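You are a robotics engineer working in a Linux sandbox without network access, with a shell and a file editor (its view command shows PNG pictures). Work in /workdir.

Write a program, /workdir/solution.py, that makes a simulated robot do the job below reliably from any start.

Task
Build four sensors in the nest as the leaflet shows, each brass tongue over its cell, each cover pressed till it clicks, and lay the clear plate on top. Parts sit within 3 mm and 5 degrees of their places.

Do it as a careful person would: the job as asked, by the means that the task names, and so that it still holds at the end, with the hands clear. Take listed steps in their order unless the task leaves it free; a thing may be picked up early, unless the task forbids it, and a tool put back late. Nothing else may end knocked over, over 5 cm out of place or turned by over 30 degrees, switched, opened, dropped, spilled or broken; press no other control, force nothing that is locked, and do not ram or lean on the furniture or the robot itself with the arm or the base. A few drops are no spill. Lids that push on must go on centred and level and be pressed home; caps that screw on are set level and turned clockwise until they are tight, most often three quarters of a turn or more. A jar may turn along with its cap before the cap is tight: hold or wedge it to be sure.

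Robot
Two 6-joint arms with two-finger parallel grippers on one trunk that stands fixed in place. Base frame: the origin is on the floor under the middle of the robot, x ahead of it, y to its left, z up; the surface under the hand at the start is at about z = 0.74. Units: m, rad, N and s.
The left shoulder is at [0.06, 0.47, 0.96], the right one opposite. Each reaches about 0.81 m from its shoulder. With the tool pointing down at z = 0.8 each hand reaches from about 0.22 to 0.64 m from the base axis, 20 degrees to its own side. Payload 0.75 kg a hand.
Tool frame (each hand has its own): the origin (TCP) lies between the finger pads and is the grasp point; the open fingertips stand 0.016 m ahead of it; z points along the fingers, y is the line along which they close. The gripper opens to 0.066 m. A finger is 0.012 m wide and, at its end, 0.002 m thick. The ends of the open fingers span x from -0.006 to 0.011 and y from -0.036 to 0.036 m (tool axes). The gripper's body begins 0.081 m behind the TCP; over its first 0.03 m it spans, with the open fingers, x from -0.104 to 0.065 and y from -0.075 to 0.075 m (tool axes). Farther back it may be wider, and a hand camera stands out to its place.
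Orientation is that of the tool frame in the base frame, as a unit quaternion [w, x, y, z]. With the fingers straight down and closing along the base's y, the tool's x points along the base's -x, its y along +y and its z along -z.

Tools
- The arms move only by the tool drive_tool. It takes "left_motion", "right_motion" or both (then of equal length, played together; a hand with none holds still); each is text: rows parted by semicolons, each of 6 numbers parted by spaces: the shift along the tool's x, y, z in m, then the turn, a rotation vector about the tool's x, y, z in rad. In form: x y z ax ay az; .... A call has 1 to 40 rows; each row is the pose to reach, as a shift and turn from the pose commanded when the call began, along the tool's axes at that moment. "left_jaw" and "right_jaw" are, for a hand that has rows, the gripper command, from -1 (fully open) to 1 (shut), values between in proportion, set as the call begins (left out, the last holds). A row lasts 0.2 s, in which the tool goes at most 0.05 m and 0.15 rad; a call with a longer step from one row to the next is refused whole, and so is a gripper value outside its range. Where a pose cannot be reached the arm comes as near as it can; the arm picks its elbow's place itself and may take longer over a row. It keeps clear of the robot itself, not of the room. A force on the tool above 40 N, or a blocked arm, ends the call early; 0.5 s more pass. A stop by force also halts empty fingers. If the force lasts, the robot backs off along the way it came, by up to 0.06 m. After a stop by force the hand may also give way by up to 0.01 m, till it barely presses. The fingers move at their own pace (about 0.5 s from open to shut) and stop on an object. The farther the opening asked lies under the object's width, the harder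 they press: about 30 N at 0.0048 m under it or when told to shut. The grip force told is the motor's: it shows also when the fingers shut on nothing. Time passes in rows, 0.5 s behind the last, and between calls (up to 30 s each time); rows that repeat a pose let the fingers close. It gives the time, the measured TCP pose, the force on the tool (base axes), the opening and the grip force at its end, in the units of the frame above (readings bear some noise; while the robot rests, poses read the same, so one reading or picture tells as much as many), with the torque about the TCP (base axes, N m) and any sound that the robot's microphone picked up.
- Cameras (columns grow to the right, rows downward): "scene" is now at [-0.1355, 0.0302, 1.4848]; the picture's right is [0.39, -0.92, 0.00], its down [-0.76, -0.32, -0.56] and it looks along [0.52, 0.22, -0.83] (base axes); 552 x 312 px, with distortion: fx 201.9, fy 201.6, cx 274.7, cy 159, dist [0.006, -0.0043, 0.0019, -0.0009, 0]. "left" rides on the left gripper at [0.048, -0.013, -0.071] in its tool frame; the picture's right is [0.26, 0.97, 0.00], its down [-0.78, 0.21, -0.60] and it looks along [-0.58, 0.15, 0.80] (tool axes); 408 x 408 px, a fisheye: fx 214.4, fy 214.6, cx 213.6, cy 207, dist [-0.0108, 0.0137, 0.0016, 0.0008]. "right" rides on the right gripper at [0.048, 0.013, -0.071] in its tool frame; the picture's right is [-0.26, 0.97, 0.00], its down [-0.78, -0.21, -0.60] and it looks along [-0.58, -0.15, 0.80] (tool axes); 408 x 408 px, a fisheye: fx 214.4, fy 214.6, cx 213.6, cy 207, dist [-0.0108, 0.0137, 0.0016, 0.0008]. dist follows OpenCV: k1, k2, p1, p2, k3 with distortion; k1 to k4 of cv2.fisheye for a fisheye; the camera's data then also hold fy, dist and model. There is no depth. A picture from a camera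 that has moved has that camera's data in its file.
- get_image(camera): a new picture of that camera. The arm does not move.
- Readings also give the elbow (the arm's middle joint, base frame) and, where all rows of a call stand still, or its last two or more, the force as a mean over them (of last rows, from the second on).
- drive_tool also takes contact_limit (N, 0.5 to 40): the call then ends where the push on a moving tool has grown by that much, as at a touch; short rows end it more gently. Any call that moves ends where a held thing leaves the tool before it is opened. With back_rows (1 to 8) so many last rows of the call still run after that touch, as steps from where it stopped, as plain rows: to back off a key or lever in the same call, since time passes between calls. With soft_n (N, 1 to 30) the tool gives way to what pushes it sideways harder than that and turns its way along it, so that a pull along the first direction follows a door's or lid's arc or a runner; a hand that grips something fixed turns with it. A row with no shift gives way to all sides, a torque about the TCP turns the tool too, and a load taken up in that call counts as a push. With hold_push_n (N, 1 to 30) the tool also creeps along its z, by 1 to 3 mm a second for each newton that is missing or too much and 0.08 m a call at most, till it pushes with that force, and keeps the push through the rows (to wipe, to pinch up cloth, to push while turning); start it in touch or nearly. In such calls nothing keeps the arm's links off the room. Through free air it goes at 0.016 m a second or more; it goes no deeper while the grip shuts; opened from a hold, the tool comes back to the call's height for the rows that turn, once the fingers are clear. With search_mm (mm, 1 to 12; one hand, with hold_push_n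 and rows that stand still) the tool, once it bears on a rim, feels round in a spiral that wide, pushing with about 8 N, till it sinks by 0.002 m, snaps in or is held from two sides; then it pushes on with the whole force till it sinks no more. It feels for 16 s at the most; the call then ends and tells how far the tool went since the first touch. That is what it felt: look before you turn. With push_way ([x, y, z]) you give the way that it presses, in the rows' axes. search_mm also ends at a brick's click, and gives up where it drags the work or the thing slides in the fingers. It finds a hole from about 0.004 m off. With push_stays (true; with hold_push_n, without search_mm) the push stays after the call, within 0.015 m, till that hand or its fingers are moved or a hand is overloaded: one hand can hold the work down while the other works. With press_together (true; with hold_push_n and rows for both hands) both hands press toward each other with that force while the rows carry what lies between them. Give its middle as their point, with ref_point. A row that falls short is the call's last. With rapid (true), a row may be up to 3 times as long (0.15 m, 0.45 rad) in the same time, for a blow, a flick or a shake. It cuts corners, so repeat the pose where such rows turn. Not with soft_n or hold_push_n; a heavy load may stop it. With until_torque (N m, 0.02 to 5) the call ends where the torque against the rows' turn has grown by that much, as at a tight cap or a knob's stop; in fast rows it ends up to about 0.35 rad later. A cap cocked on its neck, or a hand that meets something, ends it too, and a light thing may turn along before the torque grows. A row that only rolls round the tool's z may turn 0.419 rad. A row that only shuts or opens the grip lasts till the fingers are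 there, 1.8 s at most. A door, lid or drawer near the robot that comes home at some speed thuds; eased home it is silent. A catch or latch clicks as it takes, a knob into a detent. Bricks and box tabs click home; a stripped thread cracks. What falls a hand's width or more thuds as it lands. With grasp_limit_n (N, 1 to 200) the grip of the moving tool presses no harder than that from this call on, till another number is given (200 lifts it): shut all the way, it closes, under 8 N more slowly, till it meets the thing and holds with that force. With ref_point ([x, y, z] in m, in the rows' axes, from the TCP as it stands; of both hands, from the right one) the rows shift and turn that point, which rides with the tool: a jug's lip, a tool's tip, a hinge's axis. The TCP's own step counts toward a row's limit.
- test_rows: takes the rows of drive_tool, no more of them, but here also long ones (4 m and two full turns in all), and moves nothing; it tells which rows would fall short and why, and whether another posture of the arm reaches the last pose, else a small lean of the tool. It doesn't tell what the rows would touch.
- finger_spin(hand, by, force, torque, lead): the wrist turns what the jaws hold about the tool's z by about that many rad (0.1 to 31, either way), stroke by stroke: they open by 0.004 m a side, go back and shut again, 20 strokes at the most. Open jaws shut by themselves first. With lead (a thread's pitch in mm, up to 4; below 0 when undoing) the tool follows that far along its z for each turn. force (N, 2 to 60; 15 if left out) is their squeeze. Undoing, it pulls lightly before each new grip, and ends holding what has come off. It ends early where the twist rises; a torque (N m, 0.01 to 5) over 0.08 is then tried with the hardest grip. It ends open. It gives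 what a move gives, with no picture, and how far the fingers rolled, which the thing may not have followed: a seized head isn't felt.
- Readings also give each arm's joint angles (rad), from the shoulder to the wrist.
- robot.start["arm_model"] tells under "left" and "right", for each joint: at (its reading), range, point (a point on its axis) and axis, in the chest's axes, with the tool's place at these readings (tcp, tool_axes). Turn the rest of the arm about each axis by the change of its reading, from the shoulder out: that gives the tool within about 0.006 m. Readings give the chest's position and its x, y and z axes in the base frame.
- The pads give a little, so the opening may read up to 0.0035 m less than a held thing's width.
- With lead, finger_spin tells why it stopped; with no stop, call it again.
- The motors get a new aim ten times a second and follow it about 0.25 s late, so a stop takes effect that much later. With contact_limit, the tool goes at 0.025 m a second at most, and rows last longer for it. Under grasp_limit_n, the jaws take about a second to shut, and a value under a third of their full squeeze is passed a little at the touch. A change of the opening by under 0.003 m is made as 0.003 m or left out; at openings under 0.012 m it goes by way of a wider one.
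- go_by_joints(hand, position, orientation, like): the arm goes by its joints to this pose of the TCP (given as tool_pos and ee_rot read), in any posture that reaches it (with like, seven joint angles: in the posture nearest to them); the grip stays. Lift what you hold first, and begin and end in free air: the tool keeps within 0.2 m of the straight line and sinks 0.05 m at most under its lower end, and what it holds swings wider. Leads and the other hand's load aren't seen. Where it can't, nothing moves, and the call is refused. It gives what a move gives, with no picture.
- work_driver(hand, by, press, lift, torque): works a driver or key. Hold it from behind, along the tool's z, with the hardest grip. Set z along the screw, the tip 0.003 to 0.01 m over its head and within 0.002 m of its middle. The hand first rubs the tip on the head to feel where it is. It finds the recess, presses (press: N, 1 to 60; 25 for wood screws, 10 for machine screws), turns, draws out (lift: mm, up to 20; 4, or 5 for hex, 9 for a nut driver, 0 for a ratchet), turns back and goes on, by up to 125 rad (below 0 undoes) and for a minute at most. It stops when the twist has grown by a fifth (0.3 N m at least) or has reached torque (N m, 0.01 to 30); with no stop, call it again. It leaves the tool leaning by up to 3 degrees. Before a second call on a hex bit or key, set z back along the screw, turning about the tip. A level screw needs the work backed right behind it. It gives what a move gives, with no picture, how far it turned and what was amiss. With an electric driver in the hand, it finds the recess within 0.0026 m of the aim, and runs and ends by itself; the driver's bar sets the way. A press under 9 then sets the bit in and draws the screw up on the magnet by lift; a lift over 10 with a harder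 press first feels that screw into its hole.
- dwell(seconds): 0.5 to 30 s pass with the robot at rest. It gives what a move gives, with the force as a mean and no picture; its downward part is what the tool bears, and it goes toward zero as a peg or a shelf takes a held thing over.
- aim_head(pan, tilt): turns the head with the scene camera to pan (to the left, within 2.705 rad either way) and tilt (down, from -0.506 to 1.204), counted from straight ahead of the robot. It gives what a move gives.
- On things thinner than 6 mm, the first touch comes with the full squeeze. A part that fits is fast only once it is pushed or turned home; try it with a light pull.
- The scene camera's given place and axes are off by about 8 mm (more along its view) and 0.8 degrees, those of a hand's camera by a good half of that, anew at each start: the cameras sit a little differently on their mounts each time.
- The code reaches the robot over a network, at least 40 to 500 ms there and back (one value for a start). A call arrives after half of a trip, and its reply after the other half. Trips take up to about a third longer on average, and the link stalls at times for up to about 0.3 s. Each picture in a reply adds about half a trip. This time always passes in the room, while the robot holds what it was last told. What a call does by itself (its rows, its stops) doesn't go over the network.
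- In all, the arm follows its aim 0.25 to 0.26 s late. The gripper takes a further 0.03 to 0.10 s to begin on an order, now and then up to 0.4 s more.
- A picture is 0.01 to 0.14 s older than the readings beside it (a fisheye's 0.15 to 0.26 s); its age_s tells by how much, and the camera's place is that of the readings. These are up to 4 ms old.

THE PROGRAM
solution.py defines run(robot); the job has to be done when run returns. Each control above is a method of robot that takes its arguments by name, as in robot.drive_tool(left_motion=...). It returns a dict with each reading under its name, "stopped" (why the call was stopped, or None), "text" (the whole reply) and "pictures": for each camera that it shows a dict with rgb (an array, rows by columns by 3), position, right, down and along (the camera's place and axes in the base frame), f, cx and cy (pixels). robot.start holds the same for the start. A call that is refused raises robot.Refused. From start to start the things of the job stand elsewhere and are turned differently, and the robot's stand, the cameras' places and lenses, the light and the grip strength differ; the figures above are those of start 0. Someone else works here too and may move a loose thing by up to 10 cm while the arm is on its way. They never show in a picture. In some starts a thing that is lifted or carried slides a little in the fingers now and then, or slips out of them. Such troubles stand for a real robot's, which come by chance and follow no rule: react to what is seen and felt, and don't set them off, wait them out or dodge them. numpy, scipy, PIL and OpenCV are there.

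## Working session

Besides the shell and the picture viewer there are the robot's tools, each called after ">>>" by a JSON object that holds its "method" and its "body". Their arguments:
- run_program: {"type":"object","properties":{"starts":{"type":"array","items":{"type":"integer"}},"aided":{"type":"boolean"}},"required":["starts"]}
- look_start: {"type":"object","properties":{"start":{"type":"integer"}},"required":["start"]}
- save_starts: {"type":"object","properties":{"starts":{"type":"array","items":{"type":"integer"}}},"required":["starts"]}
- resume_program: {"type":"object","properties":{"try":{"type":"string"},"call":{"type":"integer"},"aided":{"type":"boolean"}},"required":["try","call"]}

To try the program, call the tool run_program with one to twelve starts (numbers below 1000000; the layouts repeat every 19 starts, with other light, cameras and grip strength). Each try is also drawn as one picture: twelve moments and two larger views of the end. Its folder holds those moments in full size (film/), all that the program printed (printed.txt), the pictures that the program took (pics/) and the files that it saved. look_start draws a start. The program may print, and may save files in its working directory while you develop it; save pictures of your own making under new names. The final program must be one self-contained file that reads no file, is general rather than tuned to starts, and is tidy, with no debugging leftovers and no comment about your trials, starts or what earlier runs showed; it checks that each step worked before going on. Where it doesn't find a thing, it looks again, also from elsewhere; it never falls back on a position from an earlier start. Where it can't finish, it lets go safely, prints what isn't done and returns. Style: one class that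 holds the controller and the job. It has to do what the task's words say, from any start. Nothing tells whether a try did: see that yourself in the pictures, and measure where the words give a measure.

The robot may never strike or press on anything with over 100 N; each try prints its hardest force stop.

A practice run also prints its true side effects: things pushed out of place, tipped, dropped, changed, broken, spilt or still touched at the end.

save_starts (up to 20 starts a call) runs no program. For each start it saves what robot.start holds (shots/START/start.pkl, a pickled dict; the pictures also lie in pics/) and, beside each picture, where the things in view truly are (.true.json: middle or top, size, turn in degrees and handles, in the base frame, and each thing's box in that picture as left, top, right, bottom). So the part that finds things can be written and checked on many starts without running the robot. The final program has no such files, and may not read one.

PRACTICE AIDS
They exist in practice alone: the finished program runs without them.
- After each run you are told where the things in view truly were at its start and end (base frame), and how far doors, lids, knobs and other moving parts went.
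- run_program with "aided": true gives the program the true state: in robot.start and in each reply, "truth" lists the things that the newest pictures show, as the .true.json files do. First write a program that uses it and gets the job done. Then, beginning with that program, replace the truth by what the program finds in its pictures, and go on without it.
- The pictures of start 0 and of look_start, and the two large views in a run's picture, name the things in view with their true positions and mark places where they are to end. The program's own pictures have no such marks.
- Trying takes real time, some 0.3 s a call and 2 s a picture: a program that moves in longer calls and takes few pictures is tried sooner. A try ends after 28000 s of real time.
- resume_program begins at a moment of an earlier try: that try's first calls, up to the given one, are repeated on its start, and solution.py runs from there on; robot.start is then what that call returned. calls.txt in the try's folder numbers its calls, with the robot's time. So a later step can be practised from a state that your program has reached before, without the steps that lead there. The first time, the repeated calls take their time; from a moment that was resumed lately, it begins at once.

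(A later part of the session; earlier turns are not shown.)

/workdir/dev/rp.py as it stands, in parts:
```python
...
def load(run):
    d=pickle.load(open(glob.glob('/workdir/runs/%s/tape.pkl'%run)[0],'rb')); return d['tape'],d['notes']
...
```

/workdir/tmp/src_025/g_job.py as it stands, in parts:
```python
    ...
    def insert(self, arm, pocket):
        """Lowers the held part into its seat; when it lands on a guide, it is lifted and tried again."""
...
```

```bash
cd /workdir; cat dev/hooks.py; cat dev/wrap.py; cat dev/see.py; cat dev/rp.py
```

```text
    def log(s, *a):
        line = '%4d ' % (len(s.robot.tape) - 1) + ' '.join(x if isinstance(x, str) else np.array2string(np.array(x), precision=1, floatmode='fixed') for x in a)
        open('log.txt', 'a').write(line + '\n')
    def relocate(s, views, part, radius):
        T0 = part.T; _note(s, 'before', what=part.kind, view=views[-1].call, T=T0); r = super().relocate(views, part, radius)
        s.log('relocate', part.kind, '%.2f' % r.score, change(T0, part.T) * 1e3); _note(s, 'fit', what=part.kind, view=views[-1].call, T=part.T, how='relocate', score=r.score); return r
    def track_nest(s, view, radius):
        T0 = s.nest.T; r = super().track_nest(view, radius)
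        s.log('nest %.2f %d' % (r.score, r.amount), change(T0, s.nest.T) * 1e3); _note(s, 'fit', what='nest', view=view.call, T=s.nest.T, how='nest', sensors=[dict(x) for x in s.sensors], score=r.score); return r
    def track_shell(s, view, pocket, doubt):
        r = super().track_shell(view, pocket, doubt)
        s.log('shell', str(pocket), '%.2f %d' % (r.score, r.amount), change(POCKETS[pocket], s.sensors[pocket]['shell'])[[0, 1, 5]] * 1e3); _note(s, 'fit', what='shell', view=view.call, T=r.T, how='shell', score=r.score); return r
    def track_held(s, view):
        p = view.arm.held; T0 = p.grip; r = super().track_held(view)
        s.log('held', p.kind, '%.2f %d' % (r.score, r.amount), change(T0, p.grip) * 1e3, 'gap %.1f' % (view.gap * 1e3), 'tip', apply(inverse(p.grip), TIP) * 1e3); _note(s, 'fit', what=p.kind, view=view.call, T=r.T, how='held', grip=p.grip, score=r.score); return r
    def home_in(s, arm, T, points, *a, **kw):
        n = len(s.robot.tape); r = super().home_in(arm, T, points, *a, **kw)
        s.log('home' if r else 'HELDUP', 'n=%d' % (len(s.robot.tape) - n), ((apply(s.tool(arm), points) - apply(T, points)) * 1e3)[:2].ravel()); return r
    def install(s, kind, pockets):
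        s.robot.states[len(s.robot.tape) - 1] = _pk.dumps({k: v for k, v in vars(s).items() if k not in ('robot', 'reading')})
        try: return super().install(kind, pockets)
        except Mishap as e: s.log('MISHAP', str(e), 'gaps', [s.gap(a) * 1e3 for a in s.arms]); raise
    def may_let_go(s, kind, miss, perch, attempt):
        r = super().may_let_go(kind, miss, perch, attempt); s.log('DOWN?', kind, str(r), 'xy', np.abs(miss[:, :2]).max(0) * 1e3, 'z', miss[:, 2] * 1e3, s.true(kind), 'perch %.1f' % (perch * 1e3)); return r
    def true(s, kind, T=None):
        arm = [a for a in s.arms if not a.parked][0]
        p = (s.tool(arm) @ arm.held.grip if T is None else T)[:3, 3]
        L = [r['truth'] for _, _, r in s.robot.tape[-6:] if r.get('truth')]
        L = [t for t in (L[-1] if L else []) if kind in t['name']]
        if not L: return ''
        t = min(L, key=lambda t: norm(np.array(t['centre'])[:2] - p[:2]))
        if norm(np.array(t['centre'])[:2] - p[:2]) > .04: return ''
        return 'TRUE z %.1f..%.1f tilt %d' % (*(np.array(t['foot_top_z']) * 1e3 - 765 - SEATS[kind].T[2, 3] * 1e3), t['tilt'])
    def measure_laid(s, views, part, pocket):
        r = super().measure_laid(views, part, pocket)
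        s.log('LAID', part.kind, str(pocket), 'views %d score %.2f excess %.2f' % (len(views), r.score, r.excess), change(s.seat(part.kind, pocket), r.T) * 1e3, s.true(part.kind, r.T)); _note(s, 'fit', what=part.kind, view=views[-1].call, T=r.T, how='laid', score=r.score); return r
    def press_cover(s, *a):
        r = super().press_cover(*a); s.log('PRESS', str(r)); return r
    def note_loose(s, kind, T):
        s.log('FOUND', kind, T[:3, 3] * 1e3, 'yaw %d slope %d' % (yaw_of(T) / DEG, slope_of(T) / DEG)); return super().note_loose(kind, T)
    def seek(s, kind, point):
        s.log('SEEK', kind, point * 1e3); return super().seek(kind, point)
    def seek_everywhere(s):
        s.log('RESURVEY'); return super().seek_everywhere()
    def plan(s, kind, pockets):
        p = super().plan(kind, pockets)
        if p: s.log('PLAN', kind, str(p.pocket), p.arm.name, 'relay' if p.relay is not None else '', 'rough' * p.grip.rough, 'narrow' * (p.opening < .007), 'lean %d' % (np.arctan2(-p.grip.T[2, 0], -p.grip.T[2, 2]) / DEG), 'cost %.1f' % p.cost, p.part.T[:3, 3] * 1e3, 'slope %d' % (slope_of(p.part.T) / DEG))
        return p
    def seek_nest(s):
        T0 = s.nest.T; super().seek_nest(); s.log('NESTAT', s.nest.T[:3, 3] * 1e3, yaw_of(s.nest.T) / DEG, 'moved', (s.nest.T[:3, 3] - T0[:3, 3]) * 1e3)
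    def anchor(s, arm, T):
        s.log('ANCHOR', arm.name); return super().anchor(arm, T)

# ---- development logger
import pickle as _pk, time as _time, traceback as _tb
_PLAIN = ('clock', 'chest position', 'chest axes', 'head pan, tilt')
class _Tape:
    def __init__(s, robot): s.r = robot; s.start = robot.start; s.Refused = robot.Refused; s.tape = [('start', {}, s.slim(robot.start))]; s.notes = []; s.states = {}; s.truth = robot.start.get('truth')
    def slim(s, d): return {k: ({c: {**{a: b for a, b in p.items() if a != 'rgb'}, 'png': cv2.imencode('.png', p['rgb'])[1]} for c, p in v.items() if c != 'scene'} if k == 'pictures' and v else v) for k, v in d.items()}
    def __getattr__(s, name):
        def call(**kw):
            out = getattr(s.r, name)(**kw); s.tape.append((name, kw, s.slim(out)))
            for line in out['text'].splitlines():
                if line.split(':')[0] not in _PLAIN and not line.startswith(('left', 'right', 'truth', 'stops so far')): open('log.txt', 'a').write('%4d TEXT %s\n' % (len(s.tape) - 1, line[:200])) if name != 'get_image' else 0
            return out
        return call
def _note(b, kind, **kw): b.robot.notes.append(dict(kind=kind, call=len(b.robot.tape) - 1, **kw))
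class _Dev(SensorBuilder):
    def follow(s, arm, path, *a, **kw):
        q0 = s.joints(arm); out = super().follow(arm, path, *a, **kw)
        _note(s, 'move', arm=arm.name, q0=q0, goal=path[-1], before=path[-2] if len(path) > 1 else q0, cmd=joints_for(arm, arm.command) + arm.offset, q=s.joints(arm), held=arm.held and arm.held.kind, offset=arm.offset.copy(), n=len(path), ok=out)
        return out
    def look(s, arm):
        v = super().look(arm); v.call = len(s.robot.tape) - 1
        _note(s, 'look', arm=arm.name, q=v.q, gap=v.gap, T=v.T); return v
    def calibrate_mount(s, arm, views):
        m = arm.mount; r = super().calibrate_mount(arm, views); s.log('mount', arm.name, 'score %.2f' % r, change(np.eye(4), arm.mount @ inverse(m)) * 1e3); return r
    def calibrate_joints(s, sightings):
        r = super().calibrate_joints(sightings)
        s.log('calib rms %.2f' % r, [sum(v.arm is a for v, _, _ in sightings) for a in s.arms], 'nest', s.nest.T[:3, 3] * 1e3, yaw_of(s.nest.T) / DEG)
        _note(s, 'calib', arms={a.name: dict(offset=a.offset.copy(), mount=a.mount, seen_mount=a.seen_mount) for a in s.arms}, nest=s.nest.T, rms=r); return r
#DEVHOOKS
def run(robot):
    np.set_printoptions(suppress=True, linewidth=200); t = _Tape(robot); t0 = _time.time()
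    try: _Dev(t).run()
    except Exception: print(_tb.format_exc()[-700:])
    print('real %.0f s cpu %.0f' % (_time.time() - t0, _time.process_time()))
    _pk.dump(dict(tape=t.tape, notes=t.notes, states=t.states), open('tape.pkl', 'wb'))
"""python3 dev/see.py RUN CALL[:what] ... : crops with the noted fits (magenta) and the truth (yellow)"""
import sys; sys.path.insert(0,'/workdir/dev')
from rp import *
b=builder(sys.argv[1]); ims=[]
for a in sys.argv[2:]:
    c,_,what=a.partition(':'); c=int(c); looks=[n['call'] for n in b.notes if n['kind']=='look' and n['call']<=c]; c=looks[-1]; v=view_at(b,c)
    N=[n for n in b.notes if n['kind'] in('fit','before') and n['view']==c and (n['what']==what if what else n['what'] not in('nest',))]
    N=[n for n in N if n['kind']=='fit'] or N
    if not N: ims.append(cv2.resize(overlay(v,text=str(c)),(400,400))); continue
    n=N[-1]; r=70 if n['what'] in('cell','module') else 120 if n['what'] in ('shell','cover') else 200
    ims+=[overlay(v,[],200/r,(n['T'][:3,3],r),text='%d'%c,gain=1.2), overlay(v,[(SHAPES[n['what']],n['T'])],200/r,(n['T'][:3,3],r),text='%s %s %.2f'%(n['what'],n.get('how','before'),n.get('score',0)),gain=1.2)]
show(ims,4)
"""offline helpers: load tapes, rebuild views, draw overlays"""
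import sys,pickle,glob,time; sys.path.insert(0,'/workdir/dev')
from core import *
from PIL import Image
np.set_printoptions(precision=4,suppress=True,linewidth=190)
def load(run):
    d=pickle.load(open(glob.glob('/workdir/runs/%s/tape.pkl'%run)[0],'rb')); return d['tape'],d['notes']
def fat(r):
    if not r.get('pictures'): return r
    return {**r,'pictures':{c:{**p,'rgb':cv2.imdecode(p['png'],1)} for c,p in r['pictures'].items()}}
class Replay:
    Refused=type('Refused',(Exception,),{})
    def __init__(s,tape): s.tape=tape; s.k=0; s.start=fat(tape[0][2])
    def __getattr__(s,name):
        def call(**kw):
            s.k+=1; n,_,r=s.tape[s.k]; assert n==name,(s.k,n,name); return fat(r)
        return call
def builder(run):
    tape,notes=load(run); b=SensorBuilder(Replay(tape if (tape[0][2].get('pictures') or {}).get('left') else load('013_start5')[0])); b.notes=notes; b.tape=tape
    c=[n for n in notes if n['kind']=='calib']
    if c:
        for a in b.arms: vars(a).update(c[-1]['arms'][a.name])
        b.nest=Record(kind='nest',T=c[-1]['nest']); b.mat_height=b.nest.T[2,3]-NEST_HEIGHT
    return b
def view_at(b,call):
    n=[n for n in b.notes if n['kind']=='look' and n['call']==call][0]
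    v=make_view(fat(b.tape[call][2])['pictures'][n['arm']]); v.arm=[a for a in b.arms if a.name==n['arm']][0]; v.q=n['q']; v.gap=n['gap']; v.call=call
    return b.placed(v)
def all_views(b): return [view_at(b,n['call']) for n in b.notes if n['kind']=='look']
COL=[(255,0,255),(255,255,0),(0,255,0),(0,160,255)]
def overlay(v,items=(),s=1.0,crop=None,others=(),gain=1.0,text='',mask=False):
    im=np.clip(255*(v.rgb/255.)**(1/gain),0,255).astype(np.uint8)
    if mask: im[cv2.morphologyEx(v.free.astype(np.uint8),cv2.MORPH_GRADIENT,np.ones((2,2)))>0]=(255,0,0)
    im=cv2.resize(im,None,fx=s,fy=s,interpolation=cv2.INTER_CUBIC)
    for k,(m,T) in enumerate(items):
        i,w=edges_in_view(v,m,T,others)
        if len(i):
          for u in (project(v,apply(T,m.at[i]))+.5)*s-.5: cv2.circle(im,(int(u[0]*16),int(u[1]*16)),12,COL[k%4],-1,cv2.LINE_AA,4)
    if crop is not None:
        c,r=crop; c=project(v,np.array(c)[None])[0] if len(c)==3 else c; im=cv2.getRectSubPix(im,(int(round(2*r*s)),)*2,(float(int(c[0]*s)),float(int(c[1]*s))))
    im=np.ascontiguousarray(im[::-1,::-1]); cv2.putText(im,text,(3,13),0,.45,(255,255,0),1,cv2.LINE_AA); return im
def show(ims,cols=4,name='m'):
    ims=list(ims); ims+=[np.zeros_like(ims[0])]*(-len(ims)%cols)
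    Image.fromarray(np.vstack([np.hstack(ims[i:i+cols]) for i in range(0,len(ims),cols)])).save('/workdir/tmp/%s.png'%name)
NAMES={'sensor shell':'shell','button cell':'cell','radio module':'module','snap cover':'cover','weight plate':'plate','sensor nest':'nest'}
def truth_at(b,call):
    while not b.tape[call][2].get('truth'): call-=1
    T=b.tape[call][2]['truth']; T=T['things'] if isinstance(T,dict) else T; out=[]
    for t in T:
        k=NAMES[t['name']]; P=flat(*t['centre'],t['yaw']*DEG)@pose({'shell':(0,-.0205,-.012),'module':(.0075,0,-.004),'cell':(0,0,-.0025),'cover':(0,0,-.006),'plate':(0,0,-.017),'nest':(0,0,-.014)}[k])
        out.append(Record(kind=k,T=P,tilt=t['tilt']))
    return out
def calibrated(run):
    tape,notes=load(run); b=SensorBuilder(Replay(tape)); b.tape=tape; b.notes=notes; V=b.get_bearings(); return b,V
def state(run,call=None):
    st=pickle.load(open('/workdir/runs/%s/tape.pkl'%run,'rb'))['states']; b=builder(run)
    vars(b).update(pickle.loads(st[max(c for c in st if call is None or c<=call)])); return b
```

```bash
cd /workdir; for s in 41 44 46 48; do echo == $s; grep -E "DROP|truth|FOUND|RESURVEY|MISHAP|SEEK|PLAN" runs/025_start$s/log.txt | cut -c1-130 | awk -v s=$s '(s==41 && $1>60 && $1<275)||(s==44 && $1>60 && $1<232)||(s==46 && $1>800 && $1<960)||(s==48 && $1>250 && $1<480)' | awk '!($2=="FOUND" && $3!="shell" && $3!="cover")'| head -42; done
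```

```text
== 41
  66 DROP shell [344.5 352.5 826.3] nest [315.3 115.6  63.3]
  68 MISHAP dropped gaps [ 0.0 66.0]
  78 FOUND shell [344.5 352.4 749.4] yaw -179 slope 0
  78   truth shell [351.0 334.0 763.0] tilt 0 foot 751
  78 PLAN shell 1 left    lean -4 cost 0.3 [344.5 352.4 749.4] slope 0
  81 MISHAP a shell is not where it was gaps [44.0 66.0]
  90 FOUND shell [339.4 415.1 748.8] yaw -174 slope 0
  90   truth shell [347.0 396.0 763.0] tilt 0 foot 751
  90 PLAN shell 1 left    lean -4 cost 0.3 [339.4 415.1 748.8] slope 0
 104 DROP shell [381.5 376.7 828.1] nest [339.7  78.7  65.1]
 106 MISHAP dropped gaps [ 0.0 66.0]
 116 FOUND shell [383.0 376.8 749.5] yaw 170 slope 0
 116   truth shell [385.0 359.0 763.0] tilt 0 foot 751
 116 PLAN shell 1 left    lean -4 cost 0.3 [383.0 376.8 749.5] slope 0
 134 DROP shell [425.4  85.4 776.3] nest [48.9 33.8 12.8]
 136 MISHAP dropped gaps [ 0.0 66.0]
 146 FOUND shell [426.3  84.9 763.4] yaw 89 slope 0
 146   truth shell [412.0  88.0 777.0] tilt 0 foot 765
 148 PLAN shell 3 left    lean -9 cost 0.5 [440.1 352.7 748.9] slope 0
 171 PLAN shell 0 left    lean -9 cost 0.6 [304.4 250.0 748.6] slope 0
 184 DROP shell [364.4  94.6 829.3] nest [56.8 93.2 66.5]
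 186 MISHAP dropped gaps [ 0.0 66.0]
 196 FOUND shell [429.7  84.2 767.3] yaw 96 slope 7
 196   truth shell [355.0 113.0 768.0] tilt 39 foot 727
 196 PLAN shell 0 left    lean 5 cost 0.8 [429.7  84.2 767.3] slope 7
 220 PLAN shell 2 left    lean -24 cost 1.0 [439.3 243.2 749.2] slope 0
 234 DROP shell [485.4 152.7 826.3] nest [115.8 -26.2  62.4]
 236 MISHAP dropped gaps [ 0.0 66.0]
 246 FOUND shell [486.4 151.4 763.5] yaw -90 slope 11
 246   truth shell [355.0 111.0 770.0] tilt 16 foot 745
 246   truth shell [512.0 157.0 778.0] tilt 14 foot 758
 246 PLAN shell 2 left    lean -19 cost 1.1 [486.4 151.4 763.5] slope 11
 262 DROP shell [490.7  -9.9 773.1] nest [-48.3 -32.9   9.4]
 264 MISHAP dropped gaps [ 0.0 66.0]
 274 FOUND shell [495.4 -11.4 766.7] yaw -79 slope 4
 274   truth shell [355.0 111.0 770.0] tilt 17 foot 744
 274   truth shell [521.0  -3.0 780.0] tilt 5 foot 765
== 44
  71 PLAN shell 2 left    lean -4 cost 0.3 [493.0 422.6 752.7] slope 0
  86 DROP shell [505.8 292.5 824.6] nest [-224.0   46.6   59.7]
  88 MISHAP dropped gaps [ 0.0 66.0]
  98 FOUND shell [503.0 294.4 757.7] yaw 166 slope 20
  98   truth shell [506.0 278.0 776.0] tilt 21 foot 751
  98 PLAN shell 2 left    lean -4 cost 0.4 [488.0 246.0 752.9] slope 0
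 111 DROP shell [463.0 167.8 826.1] nest [-106.6  -13.5   61.8]
 113 MISHAP dropped gaps [ 0.0 66.0]
 123 FOUND shell [456.2 152.1 769.7] yaw 145 slope 7
 123   truth shell [450.0 136.0 783.0] tilt 9 foot 764
 123 PLAN shell 0 left    lean -9 cost 0.8 [456.2 152.1 769.7] slope 7
 147 PLAN shell 2 left    lean -9 cost 0.6 [370.3 233.2 751.5] slope 0
 175 PLAN shell 3 left    lean 10 cost 1.8 [503.0 294.4 757.7] slope 20
 179 MISHAP the shell needs another grip gaps [43.7 66.0]
 179 PLAN shell 3 left    lean 10 cost 1.1 [498.1 285.2 752.2] slope 0
 206 PLAN shell 1 left    lean -24 cost 2.0 [363.5 449.6 748.0] slope 21
 219 DROP shell [537.6 126.2 829.2] nest [-55.2  53.6  63.1]
 221 MISHAP dropped gaps [ 0.0 66.0]
 231 FOUND shell [525.2 146.3 778.7] yaw -105 slope 29
 231   truth shell [553.0 139.0 780.0] tilt 30 foot 745
 231 RESURVEY
== 46
 804 PLAN cover 3 right    lean -4 cost 0.2 [ 536.2 -340.7  749.3] slope 0
 841 PLAN cover 1 right    lean -14 cost 0.5 [ 494.0 -420.4  747.5] slope 5
 856 MISHAP the grip on a cover missed gaps [65.7 66.0]
 865   truth cover [ 506.0 -417.0  757.0] tilt 90 foot 740
 865 PLAN cover 1 right relay rough  lean -24 cost 8.4 [ 632.6 -185.3  749.1] slope 0
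 886 PLAN cover 1 right    lean -14 cost 0.4 [ 579.8 -309.5  752.1] slope 0
 927 RESURVEY
 958 FOUND cover [ 495.7 -414.6  750.0] yaw 172 slope 60
== 48
 256 FOUND shell [ 434.5 -304.0  749.6] yaw 89 slope 0
 256   truth shell [ 416.0 -298.0  763.0] tilt 0 foot 751
 256 PLAN shell 1 right    lean -4 cost 1.3 [ 434.5 -304.0  749.6] slope 0
 268 DROP shell [ 502.9 -200.7  825.7] nest [ 85.4 -11.8  62.3]
 270 MISHAP dropped gaps [65.9  0.0]
 280 FOUND shell [ 519.4 -186.6  770.5] yaw -24 slope 5
 280   truth shell [ 529.0 -161.0  781.0] tilt 17 foot 755
 280 PLAN shell 2 right    lean 0 cost 0.6 [ 519.4 -186.6  770.5] slope 5
 282 MISHAP the shell needs another grip gaps [65.9 43.9]
 282 PLAN shell 2 right    lean -9 cost 1.3 [ 519.7 -188.5  773.2] slope 16
 293 DROP shell [ 514.9 -185.8  832.1] nest [70.4  0.1 68.7]
 295 MISHAP dropped gaps [65.9  0.0]
 305 FOUND shell [ 477.9 -163.5  766.4] yaw 80 slope 4
 305   truth shell [ 538.0 -159.0  777.0] tilt 23 foot 749
 305 PLAN shell 1 right    lean -4 cost 0.4 [ 477.9 -163.5  766.4] slope 4
 327 MISHAP the shell does not go in gaps [65.9 31.0]
 344   truth module [390.0  16.0 755.0] tilt 0 foot 751
 344 PLAN shell 1 right    lean -14 cost 1.7 [ 429.6 -299.8  749.4] slope 0
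 368 MISHAP the shell does not go in gaps [65.9 32.8]
 376 PLAN shell 2 right    lean -9 cost 2.1 [ 430.2 -301.4  749.4] slope 0
 410 PLAN shell 0 left relay   lean -4 cost 7.2 [477.7 145.1 754.7] slope 15
 416 MISHAP the shell needs another grip gaps [43.9 65.9]
 416 PLAN shell 0 left relay   lean -4 cost 7.0 [481.9 149.0 749.5] slope 0
 435 PLAN shell 0 right    lean -29 cost 1.3 [450.9  79.8 749.4] slope 0
 463 PLAN shell 1 left relay   lean -4 cost 6.7 [419.2 145.7 750.8] slope 3
 469 MISHAP the shell needs another grip gaps [43.9 65.9]
 469 PLAN shell 1 left relay   lean -4 cost 6.9 [414.7 148.7 750.1] slope 1
```

```bash
cd /workdir; cat src/d_find.py; cat src/c_vis.py
```

```text
# ---------------------------------------------------------------- finding things by colour

MAT_HEIGHT = 0.75
CLEAR_SIGHT = np.array([-np.sin(0.22), 0, np.cos(0.22)])
SURVEY = ((0.46, 0.44, -1.57, 0), (0.46, 0.24, -1.57, 0), (0.46, 0.04, -1.57, 0),
          (0.58, 0.14, 0, 0), (0.58, 0.36, 0, 0), (0.36, 0.34, 0, 0), (0.35, 0.08, 0.4, 0))
CALIBRATION_VIEWS = ((0.2, -2.2, 0.1), (0.17, -1.0, 0.55), (0.17, 0.1, 0.0), (0.17, 1.1, 0.55), (0.2, 2.3, 0.1))
ALL_ROUND = ((0.2, -1.8, 0.0), (0.2, 0.0, 0.0), (0.2, 1.8, 0.0), (0.17, 0.0, 0.45))
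CLOSE_VIEWS = ((0.12, 1.6, 0.35), (0.12, -1.6, 0.35), (0.12, 0.0, 0.6))


def whiten(cov):
    return np.linalg.inv(np.linalg.cholesky(cov))


def red_marks(view, z):
    """The middles of the red patches on the plane at height z that are as large as the nest's arrows."""
    r, g, b = np.moveaxis(cv2.GaussianBlur(view.rgb.astype(np.float32), (0, 0), 0.8), -1, 0)
    red = (r - 2 * g + b > 0.1 * (r + g + b) + 6) & (r > 1.25 * g) & (r > b) & view.free
    marks = []
    for outline in cv2.findContours(red.astype(np.uint8), cv2.RETR_EXTERNAL, cv2.CHAIN_APPROX_NONE)[0]:
        points = on_plane(view, outline[:, 0], z)
        moments = cv2.moments((points[:, :2] / MM).astype(np.float32))
        if 50 < moments["m00"] < 450 and norm(points - view.T[:3, 3]).max() < 0.42:
            marks.append((moments["m00"], np.array([moments["m10"], moments["m01"], 0]) / moments["m00"] * MM + z * UP))
    return [middle for _, middle in sorted(marks, key=lambda m: -m[0])[:6]]


MAT, WOOD, GREEN, BRASS, GREY, BLACK, GLARE = range(7)
HUES = np.array([[-0.55, 0.0], [0.25, -0.38], [-0.55, -0.62], [0.2, -0.95], [0.0, 0.02]], np.float32)


def colour_classes(rgb):
    """Each pixel's colour class, after balancing the picture's cast and brightness on the mat."""
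    smooth = cv2.GaussianBlur(rgb.astype(np.float32), (0, 0), 0.8) + 6
    hue, light = np.log(smooth[..., ::2] / smooth[..., 1:2]), smooth[..., 1]
    teal = (hue[..., 0] < -0.25) & (hue[..., 1] - hue[..., 0] > 0.25) & (light > 50)
    level = 150
    if teal.sum() > 1000:
        hue, level = hue + np.clip(HUES[MAT] - np.median(hue[teal], 0), -0.15, 0.15) * (0.6, 1), np.median(light[teal])
    classes = norm(hue[..., None, :] - HUES).argmin(-1).astype(np.uint8)
    classes[(light < 0.6 * level) & ((classes == GREY) | (light < 0.22 * level))] = BLACK
    classes[smooth.min(-1) > 215] = GLARE
    return classes


def patch(x0, x1, y0, y1, z, *colours):
    """Points on a top face, with the colour classes that it may show."""
    points = grid((0.5, 0.25), (0.5, 0.25)) * (x1 - x0, y1 - y0) + ((x0 + x1) / 2, (y0 + y1) / 2)
    return ring(points, z) * MM, colours


# For each kind of part: how many there are; the height at which it usually rests over the mat; the
# step and the reach of a search; the turn after which it looks the same and the step of the turns
# tried; the blob that betrays it (height, inner and outer radius, worth of each colour class); its paint.
KINDS = dict(
    plate=Record(sure=0.33, count=1, rest=8 * MM, grain=3 * MM, reach=9 * MM, period=180, turn=3,
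                 blob=(30, 12, 30, {BLACK: 1}),
                 paint=[patch(-8, 8, -8, 8, 34, BLACK), patch(24, 100, -30, 30, 12, MAT, GREY, WOOD, GLARE),
                        patch(-100, -24, -30, 30, 12, MAT, GREY, WOOD, GLARE)]),
    shell=Record(sure=0.33, count=4, rest=0, grain=4 * MM, reach=24 * MM, period=360, turn=10,
                 blob=(8, 15, 50, {BLACK: 1, GREY: 0.6, BRASS: 1}),
                 paint=[patch(-21, -14, -3.5, 3.5, FLOOR, BRASS, WOOD, GLARE), patch(7, 22, -8, 8, FLOOR, BLACK, GREY),
                        patch(-7, -2, -11, 11, FLOOR, BLACK, GREY)]),
    cover=Record(sure=0.55, count=4, rest=0, grain=4 * MM, reach=24 * MM, period=180, turn=10,
                 blob=(11, 15, 46, {GREY: 1, GLARE: 0.9, BLACK: 0.7}),
                 paint=[patch(x - 6, x + 6, -11, 11, 12, GREY, GLARE, BLACK) for x in (-19, 19)]),
    module=Record(sure=0.3, count=4, rest=0, grain=2.2 * MM, reach=11 * MM, period=360, turn=15,
                  blob=(5, 12, 28, {GREEN: 1.6, BRASS: 1, GLARE: 0.5, GREY: 0.2}),
                  paint=[patch(-10, 10, y - 0.5, y + 0.5, 5.1, GREEN, GLARE) for y in (-9.3, 9.3)]
                  + [patch(-25, -14, -1, 1, 6, BRASS, WOOD, GLARE)]),
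    cell=Record(sure=0.5, count=4, rest=8 * MM, grain=2 * MM, reach=10 * MM, period=1, turn=1,
                blob=(12, 10, 21, {GREY: 1, GLARE: 1, BLACK: 1, WOOD: 0.9}),
                paint=[patch(-7, 7, -7, 7, 5, GREY, GLARE, BLACK, WOOD)]))

MAP_STEP = 2 * MM
MAP = np.stack(np.meshgrid(np.arange(0.2, 0.76, MAP_STEP), np.arange(-0.64, 0.64, MAP_STEP), indexing="ij"), -1)
LEVEL = [np.eye(4)]
TILTS, SLIGHT_TILTS = ([about(2, way) @ about(0, angle * DEG) @ about(2, -way)
                        for angle in angles for way in np.arange(8) * np.pi / 4] for angles in ((22, 45), (3, 9)))


def sharpness(view, points):
    """How finely a view shows a level surface at these points, in pixels per square mm."""
    way = view.T[:3, 3] - points
    upright = way[..., 2] / norm(way)
    return (view.focal[0] * MM / norm(way)) ** 2 * upright * (upright > 0.45) * is_free(view, project(view, points))


def colour_map(views, z):
    """The share of each colour class on the level plane at height z; all zero where no view shows it."""
    points = np.dstack([MAP, np.full(MAP.shape[:2], z)])
    shares = np.zeros(MAP.shape[:2] + (GLARE + 1,), np.float32)
    for view in views:
        fine = sharpness(view, points)
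        classes = sample(view.colours, project(view, points), cv2.INTER_NEAREST)
        shares += np.eye(GLARE + 1, dtype=np.float32)[classes] * (fine ** 2 * (fine > 0.2))[..., None]
    return shares / np.maximum(shares.sum(-1, keepdims=True), 1e-9)


def map_cell(points):
    cells = np.round((points[..., :2] - MAP[0, 0]) / MAP_STEP).astype(int)
    return tuple(np.clip(cells[..., k], 0, MAP.shape[k] - 1) for k in (0, 1))


def map_outline(solids):
    """The map's cells over which these solids stand."""
    mask = np.zeros(MAP.shape[:2], np.uint8)
    for solid in solids:
        cells = np.round((solid.corners[:, :2] - MAP[0, 0]) / MAP_STEP)[:, ::-1].astype(np.int32)
        cv2.fillConvexPoly(mask, cv2.convexHull(cells), 1)
    return mask > 0


def map_distance(mask):
    """Each cell's distance from the masked ones."""
    return cv2.distanceTransform((~mask).astype(np.uint8), cv2.DIST_L2, 5) * MAP_STEP


def mat_outline(shares):
    """The map's cells inside the mat's edge."""
    teal = cv2.morphologyEx((shares[..., MAT] > 0.6).astype(np.uint8), cv2.MORPH_OPEN, np.ones((7, 7), np.uint8))
    box = cv2.boxPoints(cv2.minAreaRect(cv2.findNonZero(teal)))
    return cv2.fillConvexPoly(np.zeros_like(teal), np.round(box).astype(np.int32), 1) > 0


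def blobs(views, kind, ground, allowed):
    """The places where the colours hint at a part of this kind, the likeliest first."""
    height, inner, outer, worth = KINDS[kind].blob
    value = colour_map(views, ground + height * MM) @ np.array([worth.get(c, 0) for c in range(GLARE + 1)], np.float32)
    distance = norm(grid((outer + 4, 2), (outer + 4, 2))).reshape(2 * round(outer / 2 + 2) + 1, -1)
    core, halo = distance <= inner, np.abs(distance - outer) <= 4
    response = cv2.filter2D(value * allowed, -1, core / core.sum()) - 0.8 * cv2.filter2D(value * allowed, -1, halo / halo.sum())
    places = []
    while response.max() > 0.15 and len(places) < 14:
        place = MAP[np.unravel_index(response.argmax(), response.shape)]
        places.append(np.r_[place, ground + height * MM])
        response[norm(MAP - place) < outer * MM] = 0
    return places


def paint_match(views, kind, T):
    """The share of a part's patches that show their colours."""
    shares = []
    for points, colours in KINDS[kind].paint:
        pixels = [(view, project(view, apply(T, points))) for view in views]
        seen = np.concatenate([sample(view.colours, p, cv2.INTER_NEAREST)[is_free(view, p)] for view, p in pixels])
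        shares.append(np.isin(seen, colours).mean() if len(seen) else 0.7)
    return np.mean(shares)


def judged(result, views, kind, trust=0.3):
    """Weighs a fit's score, but for a share taken on trust, by the part's colours; lowers it if seen edge on."""
    facing = np.array([unit(view.T[:3, 3] - result.T[:3, 3]) @ result.T[:3, 2] for view in views])
    paint = paint_match([view for view, f in zip(views, facing) if f >= facing.max() - 0.3], kind, result.T)
    result.score *= (trust + (1 - trust) * paint) * np.clip(facing.max() / (0.55 if kind == "cell" else 0.3), 0, 1) ** 2
    return result


def identify(views, kind, place, ground, tilts):
    """The best fit of a part of this kind round a place, in the views that show it best."""
    traits, shape = KINDS[kind], SHAPES[kind]
    around = place + ring(circle(traits.blob[2] * 0.7 * MM, sides=8), 0)
    worth = [sharpness(view, around).mean() * (sharpness(view, around) > 0).mean() ** 2 for view in views]
    views = [views[k] for k in np.argsort(worth)[::-1][:3] if worth[k] > 0.3 * max(worth)]
    upright = tilts is LEVEL
    middle = pose(-UP * (place[2] - ground - traits.rest))
    poses = [pose(place) @ tilt @ about(2, yaw * DEG) @ middle for tilt in tilts
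             for yaw in np.arange(0, traits.period, traits.turn * (1 if upright else 1.5))]
    cov = spread(10 * MM, 6 * MM, 0.02 if upright else 0.3, 0.2)
    fits = []
    for view in views[:2 if upright else 1]:
        sight = place - view.T[:3, 3]
        steps = grid((traits.reach, traits.grain), (traits.reach, traits.grain), (10 * MM * (norm(sight) < 0.17), 10 * MM))
        shifts = steps * (1, 1, 0) + steps[:, 2:] * sight / sight[2]
        blur = round(0.55 * traits.grain * view.focal[0] / norm(sight) * 2) / 2
        for T in search(view, shape, poses, shifts, blur, 2 if upright else 6):
            T = fit([view], shape, T, cov, (2 * blur + 2, 2 * blur + 1, blur + 2, 3)).T
            along = grid((16 * MM, 2 * MM)) * unit(T[:3, 3] - view.T[:3, 3])
            T = pose(along[sum(sweep(other, shape, T, along, 2.0) for other in views).argmax()]) @ T
            fits.append(judged(fit(views, shape, T, cov, (6, 4, 3, 2, 2), slack=2 * MM), views, kind))
    for view in views:
        view.blurred.clear()
    return best_of(fits)


# ---------------------------------------------------------------- fitting shapes to pictures
# A view is a hand camera's picture with the camera's pose T, the picture's colour gradients and a
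# mask (free) of the pixels that the gripper itself doesn't cover.

CONTRAST = np.array([[1 / 3, 1 / 3, 1 / 3], [1.5, -1.5, 0], [0.75, 0.75, -1.5]], np.float32)


def make_view(picture):
    view = Record(rgb=picture["rgb"], focal=np.array([picture["f"], picture["fy"]]),
                  centre=np.array([picture["cx"], picture["cy"]]), bend=np.array(picture["dist"]), T=np.eye(4))
    smooth = cv2.GaussianBlur(view.rgb.astype(np.float32), (0, 0), 0.6)
    view.slopes = [cv2.Sobel(smooth, cv2.CV_32F, 1 - k, k, scale=1 / 8) for k in (0, 1)]
    rows, columns = np.indices(view.rgb.shape[:2])
    view.lit = np.hypot(columns - view.centre[0], rows - view.centre[1]) < 1.11 * view.focal[0]
    view.free, view.blurred, view.colours = view.lit, {}, colour_classes(view.rgb)
    return view


def to_pixels(view, points):
    """Where points given in the camera's axes show in its fisheye picture."""
    radius = np.maximum(norm(points[..., :2]), 1e-12)
    angle = np.arctan2(radius, points[..., 2])
    scale = angle * np.polyval([*view.bend[::-1], 1], angle ** 2) / radius
    return points[..., :2] * scale[..., None] * view.focal + view.centre


def project(view, points):
    return to_pixels(view, apply(inverse(view.T), points))


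def on_plane(view, pixels, z):
    """Where the rays through these pixels meet the level plane at height z."""
    way = (np.asarray(pixels, float) - view.centre) / view.focal
    angle = bent = norm(way)
    for _ in range(8):
        angle = bent / np.polyval([*view.bend[::-1], 1], np.minimum(angle, 1.2) ** 2)
    rays = np.concatenate([unit(way) * np.sin(angle)[..., None], np.cos(angle)[..., None]], -1) @ view.T[:3, :3].T
    return view.T[:3, 3] + rays * ((z - view.T[2, 3]) / np.minimum(rays[..., 2:], -0.02))


def sample(image, pixels, how=cv2.INTER_LINEAR):
    pixels = np.asarray(pixels, np.float32)
    grid = pixels.reshape(-1, pixels.shape[-2], 2)
    return cv2.remap(image, grid, None, how).reshape(pixels.shape[:-1] + image.shape[2:])


def is_free(view, pixels):
    return sample(view.free.astype(np.uint8), pixels, cv2.INTER_NEAREST) > 0


def silhouette(view, solids, margin):
    """The mask of the pixels that these solids cover, widened by some pixels."""
    mask = np.zeros(view.free.shape, np.uint8)
    for solid in solids:
        points = apply(inverse(view.T), solid.corners)
        hull = cv2.convexHull((points[:, :2] / np.maximum(points[:, 2:], 2 * MM)).astype(np.float32))[:, 0]
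        rays = unit(ring(hull, 1.0))
        outline = rays[:, None] + (np.roll(rays, -1, 0) - rays)[:, None] * np.linspace(0, 1, 12)[:, None]
        cv2.fillPoly(mask, [np.round(to_pixels(view, outline.reshape(-1, 3))).astype(np.int32)], 1)
    return cv2.dilate(mask, cv2.getStructuringElement(cv2.MORPH_ELLIPSE, (2 * margin + 1,) * 2)) > 0


def hidden(points, eye, solids):
    """Which points the solids hide from the eye."""
    covered = np.zeros(len(points), bool)
    distance, way = norm(eye - points), unit(eye - points)
    for solid in solids:
        middle = solid.corners.mean(0)
        near = np.flatnonzero(way @ unit(eye - middle) > np.sqrt(max(
            1 - (norm(solid.corners - middle).max() / norm(eye - middle)) ** 2, 0)) - 1e-4)
        height = points[near] @ solid.planes[:, :3].T + solid.planes[:, 3] + 0.05 * MM
        rate = way[near] @ solid.planes[:, :3].T
        meets = -height / np.where(np.abs(rate) < 1e-9, 1e-9, rate)
        enters = np.where(rate < 0, meets, 0).max(1, initial=0)
        leaves = np.minimum(np.where(rate >= 0, meets, 9).min(1), distance[near])
        covered[near] |= leaves - enters > 0.4 * MM
    return covered


def edges_in_view(view, shape, T, others=()):
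    """The indices and weights of the shape's edge points that should show."""
    eye = apply(inverse(T), view.T[:3, 3])
    first, second = (((eye - shape.at) * face).sum(1) > 0 for face in (shape.face, shape.other))
    weight = np.where(first != second, shape.rim, (first & second) * shape.crease)
    i = np.flatnonzero(weight > 0)
    i = i[is_free(view, project(view, apply(T, shape.at[i])))]
    i = i[~hidden(shape.at[i], eye, shape.solids)]
    i = i[~hidden(apply(T, shape.at[i]), view.T[:3, 3], others)]
    return i, weight[i]


def edge_pixels(view, shape, T, i):
    """Each edge point's pixel, outward normal there, length in pixels, and how its pixel moves with it."""
    seen = inverse(view.T) @ T
    points = apply(seen, shape.at[i])
    pixels = to_pixels(view, points)
    rate = (to_pixels(view, points[:, None] + 1e-5 * seen[:3, :3].T) - pixels[:, None]) * 1e5
    along, outward = (np.einsum("ni,nij->nj", way[i], rate) for way in (shape.way, shape.out))
    normal = unit(along)[:, ::-1] * (-1, 1)
    normal *= np.where((normal * outward).sum(1) < 0, -1, 1)[:, None]
    return pixels, normal, norm(along) * shape.length[i], rate


def edge_strength(slopes, pixels, normal, tint, how):
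    """How strong an edge across the normal each pixel shows, and how well it runs the right way."""
    right, down = (sample(slope, pixels, how) for slope in slopes)
    across = right * normal[..., :1] + down * normal[..., 1:]
    size, askew = norm(across @ CONTRAST.T), norm((down * normal[..., :1] - right * normal[..., 1:]) @ CONTRAST.T)
    strength = np.where(tint.any(-1), np.maximum((across * tint).sum(-1), 0), size)
    return strength, size ** 2 / (size ** 2 + 2 * askew ** 2 + 1e-6)


def match_edges(view, shape, T, i, reach):
    """How far along its normal each point finds its edge, how clear that is, and how the pose moves it."""
    pixels, normal, length, rate = edge_pixels(view, shape, T, i)
    steps = np.arange(-reach - 0.5, reach + 0.75, 0.5)
    strength, aligned = edge_strength(view.slopes, pixels[:, None] + steps[:, None] * normal[:, None],
                                      normal[:, None], shape.tint[i, None], cv2.INTER_CUBIC)
    before, here, after = strength[:, :-2], strength[:, 1:-1], strength[:, 2:]
    clear = here / (here + 6) * aligned[:, 1:-1] * (here >= before) * (here > after) * (here > 1.5)
    best = np.arange(len(i)), (clear * np.exp(-(steps[1:-1] / reach) ** 2)).argmax(1)
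    curve = np.minimum(before[best] - 2 * here[best] + after[best], -1e-6)
    offset = steps[best[1] + 1] + 0.25 * np.clip((before[best] - after[best]) / curve, -1, 1)
    pull = np.einsum("nij,nj->ni", rate, normal)
    return offset, clear[best], np.minimum(length, 4) / 3, np.c_[pull, np.cross(shape.at[i], pull)]


def spread(shift, lift, tilt, yaw):
    """The covariance of a pose with these deviations along and about its level and upright axes."""
    return np.diag(np.array([shift, shift, lift, tilt, tilt, yaw]) ** 2)


def fit(views, shape, T, cov, reaches=(4, 3, 2, 2), expected=None, others=(), slack=0.0):
    """Refines the pose T, expected with covariance cov; each camera may be off by slack."""
    expected, prior, size = T if expected is None else expected, np.linalg.inv(cov), 6 + 3 * len(views)
    for turn, reach in enumerate(reaches):
        if turn in (0, 2):
            shown = [edges_in_view(view, shape, T, others) for view in views]
            if sum(len(i) for i, _ in shown) < 8:
                return Record(T=T, cov=cov, score=0.0, amount=0.0)
            shifts = np.zeros(size - 6)
        rows = []
        for k, (view, (i, weight)) in enumerate(zip(views, shown)):
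            if len(i):
                own = slice(3 * k, 3 * k + 3)
                offset, clear, share, rate = match_edges(view, shape, T @ pose(shifts[own]), i, reach)
                extra = np.zeros((len(i), size - 6))
                extra[:, own] = rate[:, :3]
                rows.append(np.c_[offset, clear, share * weight, rate, extra])
        offset, clear, weight, *_ = (table := np.vstack(rows)).T
        J, step = table[:, 3:], np.zeros(size)
        hold = np.eye(size) / max(slack, 1e-7) ** 2
        hold[:6, :6] = prior
        for k in range(5):
            trust = weight * clear / (1 + ((offset - J @ step) / max(0.5, reach / (1.5 + k))) ** 2) ** 2
            trust = trust / max(0.5, reach / 4) ** 2
            system = J.T @ (J * trust[:, None]) + hold
            step = np.linalg.solve(system, J.T @ (trust * offset) - hold @ np.r_[change(expected, T), shifts])
        T, shifts = changed(T, step[:6]), shifts + step[6:]
    score = (weight * clear * np.exp(-(offset - J @ step) ** 2 / 0.8)).sum() / weight.sum()
    return Record(T=T, cov=np.linalg.inv(system)[:6, :6], score=score, amount=weight.sum())


def grid(*axes):
    """All combinations of (half range, step) along some axes."""
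    ticks = [np.arange(-round(half / step), round(half / step) + 1) * step for half, step in axes]
    return np.stack(np.meshgrid(*ticks), -1).reshape(-1, len(axes))


def sweep(view, shape, T, shifts, blur, others=()):
    """The edge strength under the shape's outline for each of these shifts (in base axes) of its pose."""
    i, weight = edges_in_view(view, shape, T, others)
    if len(i) < 8:
        return np.zeros(len(shifts))
    if blur not in view.blurred:
        view.blurred[blur] = [cv2.GaussianBlur(s * view.free[..., None], (0, 0), blur) * (1 + blur) for s in view.slopes]
    _, normal, length, _ = edge_pixels(view, shape, T, i)
    total = np.cumsum(weight * np.minimum(length, 4))
    pick = np.searchsorted(total, (np.arange(100) + 0.5) / 100 * total[-1])
    pixels = project(view, apply(T, shape.at[i[pick]]) + shifts[:, None])
    strength, aligned = edge_strength(view.blurred[blur], pixels, normal[pick], shape.tint[i[pick]], cv2.INTER_LINEAR)
    return (strength / (strength + 10) * aligned).mean(1)


def search(view, shape, poses, shifts, blur=1.5, keep=3, others=()):
    """The few best, clearly different, among all these poses with all these shifts."""
    scores = np.array([sweep(view, shape, T, shifts, blur, others) for T in poses])
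    marks, found, outlines = shape.at[::max(1, len(shape.at) // 12)], [], []
    for k in np.argsort(-scores.ravel())[:200]:
        T = pose(shifts[k % len(shifts)]) @ poses[k // len(shifts)]
        outline = project(view, apply(T, marks))
        if all(norm(outline - other).mean() > 2.5 * blur for other in outlines):
            found.append(T)
            outlines.append(outline)
            if len(found) == keep:
                break
    return found


def best_of(fits):
    return max(fits, key=lambda result: result.score, default=Record(score=0.0, amount=0.0))
```

```bash
cd /workdir; awk '$1>=838 && $1<=866' runs/025_start46/log.txt | cut -c1-170; grep -n "FOUND cover" runs/025_start46/log.txt | head -5; echo; grep -E "MISHAP|PLAN cover|FOUND cover|truth cover|DROP cover" runs/025_start50/log.txt | tail -24 | cut -c1-150; python3 - <<'E'
import sys; sys.path.insert(0,'/workdir/dev')
from rp import *
tape,notes=load('025_start46')
for c in [0]+list(range(838,866)):
    for t in tape[c][2].get('truth') or []:
        if 'cover' in t['name'] and t['centre'][1]<-.39: print(c,t['centre'],t['tilt'],t['yaw'],t['foot_top_z'])
E
python3 dev/see.py 025_start46 845 848
```

```text
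 839 TEXT heard: snap
 841 PRESS True
 841 PLAN cover 1 right    lean -14 cost 0.5 [ 494.0 -420.4  747.5] slope 5
 845 relocate cover 0.48 [  3.0  -2.6  -0.7 -90.0  16.8 -53.5]
 847 relocate cover 0.46 [ 0.2  0.2 -0.7  0.7  0.2  1.7]
 848 home n=1 [-0.2 -0.4  1.6  0.1 -0.4  1.7]
 852 home n=4 [-0.4  0.5  1.9 -0.7  0.5  2.1]
 856 MISHAP the grip on a cover missed gaps [65.7 66.0]
 865   truth cover [ 506.0 -417.0  757.0] tilt 90 foot 740
 865 PLAN cover 1 right relay rough  lean -24 cost 8.4 [ 632.6 -185.3  749.1] slope 0
11:  53 FOUND cover [ 535.9 -340.9  749.2] yaw 69 slope 0
12:  53 FOUND cover [ 628.1 -328.5  749.6] yaw 90 slope 0
13:  53 FOUND cover [ 633.9 -186.8  750.7] yaw 86 slope 0
14:  53 FOUND cover [ 495.2 -420.2  746.0] yaw 3 slope 27
172: 410 FOUND cover [ 632.6 -185.3  749.1] yaw 87 slope 0

 344 MISHAP the shell needs another grip gaps [43.9 66.0]
 374 FOUND cover [ 520.2 -133.9  746.4] yaw 127 slope 1
 374 FOUND cover [ 588.7 -259.6  746.6] yaw 90 slope 0
 374 FOUND cover [ 517.1 -260.1  747.0] yaw 90 slope 0
 399 MISHAP dropped gaps [ 0.0 66.0]
 424 MISHAP dropped gaps [ 0.0 66.0]
 449 MISHAP dropped gaps [ 0.0 66.0]
 572 PLAN cover 0 left relay rough  lean -39 cost 16.9 [321.0  68.8 766.6] slope 53
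 575 MISHAP a cover is not where it was gaps [58.9 66.0]
 585 FOUND cover [384.8 152.4 751.7] yaw 92 slope 19
 585 PLAN cover 0 right    lean -9 cost 0.5 [ 517.1 -260.1  747.0] slope 0
 887 PLAN cover 1 left    lean -9 cost 0.8 [384.8 152.4 751.7] slope 19
 901 MISHAP the grip on a cover missed gaps [65.8 65.8]
 910 FOUND cover [387.6 149.3 774.0] yaw 90 slope 0
 910 PLAN cover 3 left    lean -9 cost 0.5 [387.6 149.3 774.0] slope 0
 923 MISHAP the grip on a cover missed gaps [65.5 65.8]
 932 FOUND cover [421.0 116.2 756.6] yaw 90 slope 4
 932 PLAN cover 2 right    lean -24 cost 0.9 [ 588.7 -259.6  746.6] slope 0
 971 PLAN cover 1 right    lean -29 cost 2.0 [ 520.2 -133.9  746.4] slope 1
1044 FOUND cover [619.2  50.4 746.7] yaw 89 slope 1
1044 PLAN cover 3 left relay rough  lean -34 cost 10.3 [619.2  50.4 746.7] slope 1
1065 PLAN cover 3 left    lean -9 cost 0.2 [409.8 328.8 749.4] slope 0
1069 MISHAP the cover needs another grip gaps [43.9 66.0]
1069 PLAN cover 3 left    lean -9 cost 0.5 [404.4 319.6 747.4] slope 0
0 [0.505, -0.419, 0.754] 25 3.0 [0.74, 0.767]
838 [0.506, -0.42, 0.753] 26 0.0 [0.74, 0.766]
839 [0.506, -0.42, 0.753] 26 0.0 [0.74, 0.766]
840 [0.506, -0.42, 0.753] 26 0.0 [0.74, 0.766]
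841 [0.506, -0.42, 0.753] 26 0.0 [0.74, 0.766]
842 [0.506, -0.42, 0.753] 26 0.0 [0.74, 0.766]
843 [0.506, -0.42, 0.753] 26 0.0 [0.74, 0.766]
844 [0.506, -0.42, 0.753] 26 0.0 [0.74, 0.766]
845 [0.506, -0.42, 0.753] 26 0.0 [0.74, 0.766]
846 [0.506, -0.42, 0.753] 26 0.0 [0.74, 0.766]
847 [0.506, -0.42, 0.753] 26 0.0 [0.74, 0.766]
848 [0.506, -0.42, 0.753] 26 0.0 [0.74, 0.766]
849 [0.506, -0.42, 0.753] 25 0.0 [0.74, 0.766]
850 [0.506, -0.419, 0.753] 25 0.0 [0.74, 0.766]
851 [0.506, -0.419, 0.753] 25 0.0 [0.74, 0.765]
852 [0.506, -0.419, 0.753] 25 0.0 [0.74, 0.765]
853 [0.506, -0.42, 0.758] 98 -3.0 [0.74, 0.776]
854 [0.506, -0.417, 0.757] 90 -2.0 [0.74, 0.774]
855 [0.506, -0.417, 0.757] 90 -2.0 [0.74, 0.774]
856 [0.506, -0.417, 0.757] 90 -2.0 [0.74, 0.774]
857 [0.506, -0.417, 0.757] 90 -2.0 [0.74, 0.774]
858 [0.506, -0.417, 0.757] 90 -2.0 [0.74, 0.774]
859 [0.506, -0.417, 0.757] 90 -2.0 [0.74, 0.774]
860 [0.506, -0.417, 0.757] 90 -2.0 [0.74, 0.774]
861 [0.506, -0.417, 0.757] 90 -2.0 [0.74, 0.774]
862 [0.506, -0.417, 0.757] 90 -2.0 [0.74, 0.774]
863 [0.506, -0.417, 0.757] 90 -2.0 [0.74, 0.774]
864 [0.506, -0.417, 0.757] 90 -2.0 [0.74, 0.774]
865 [0.506, -0.417, 0.757] 90 -2.0 [0.74, 0.774]
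```

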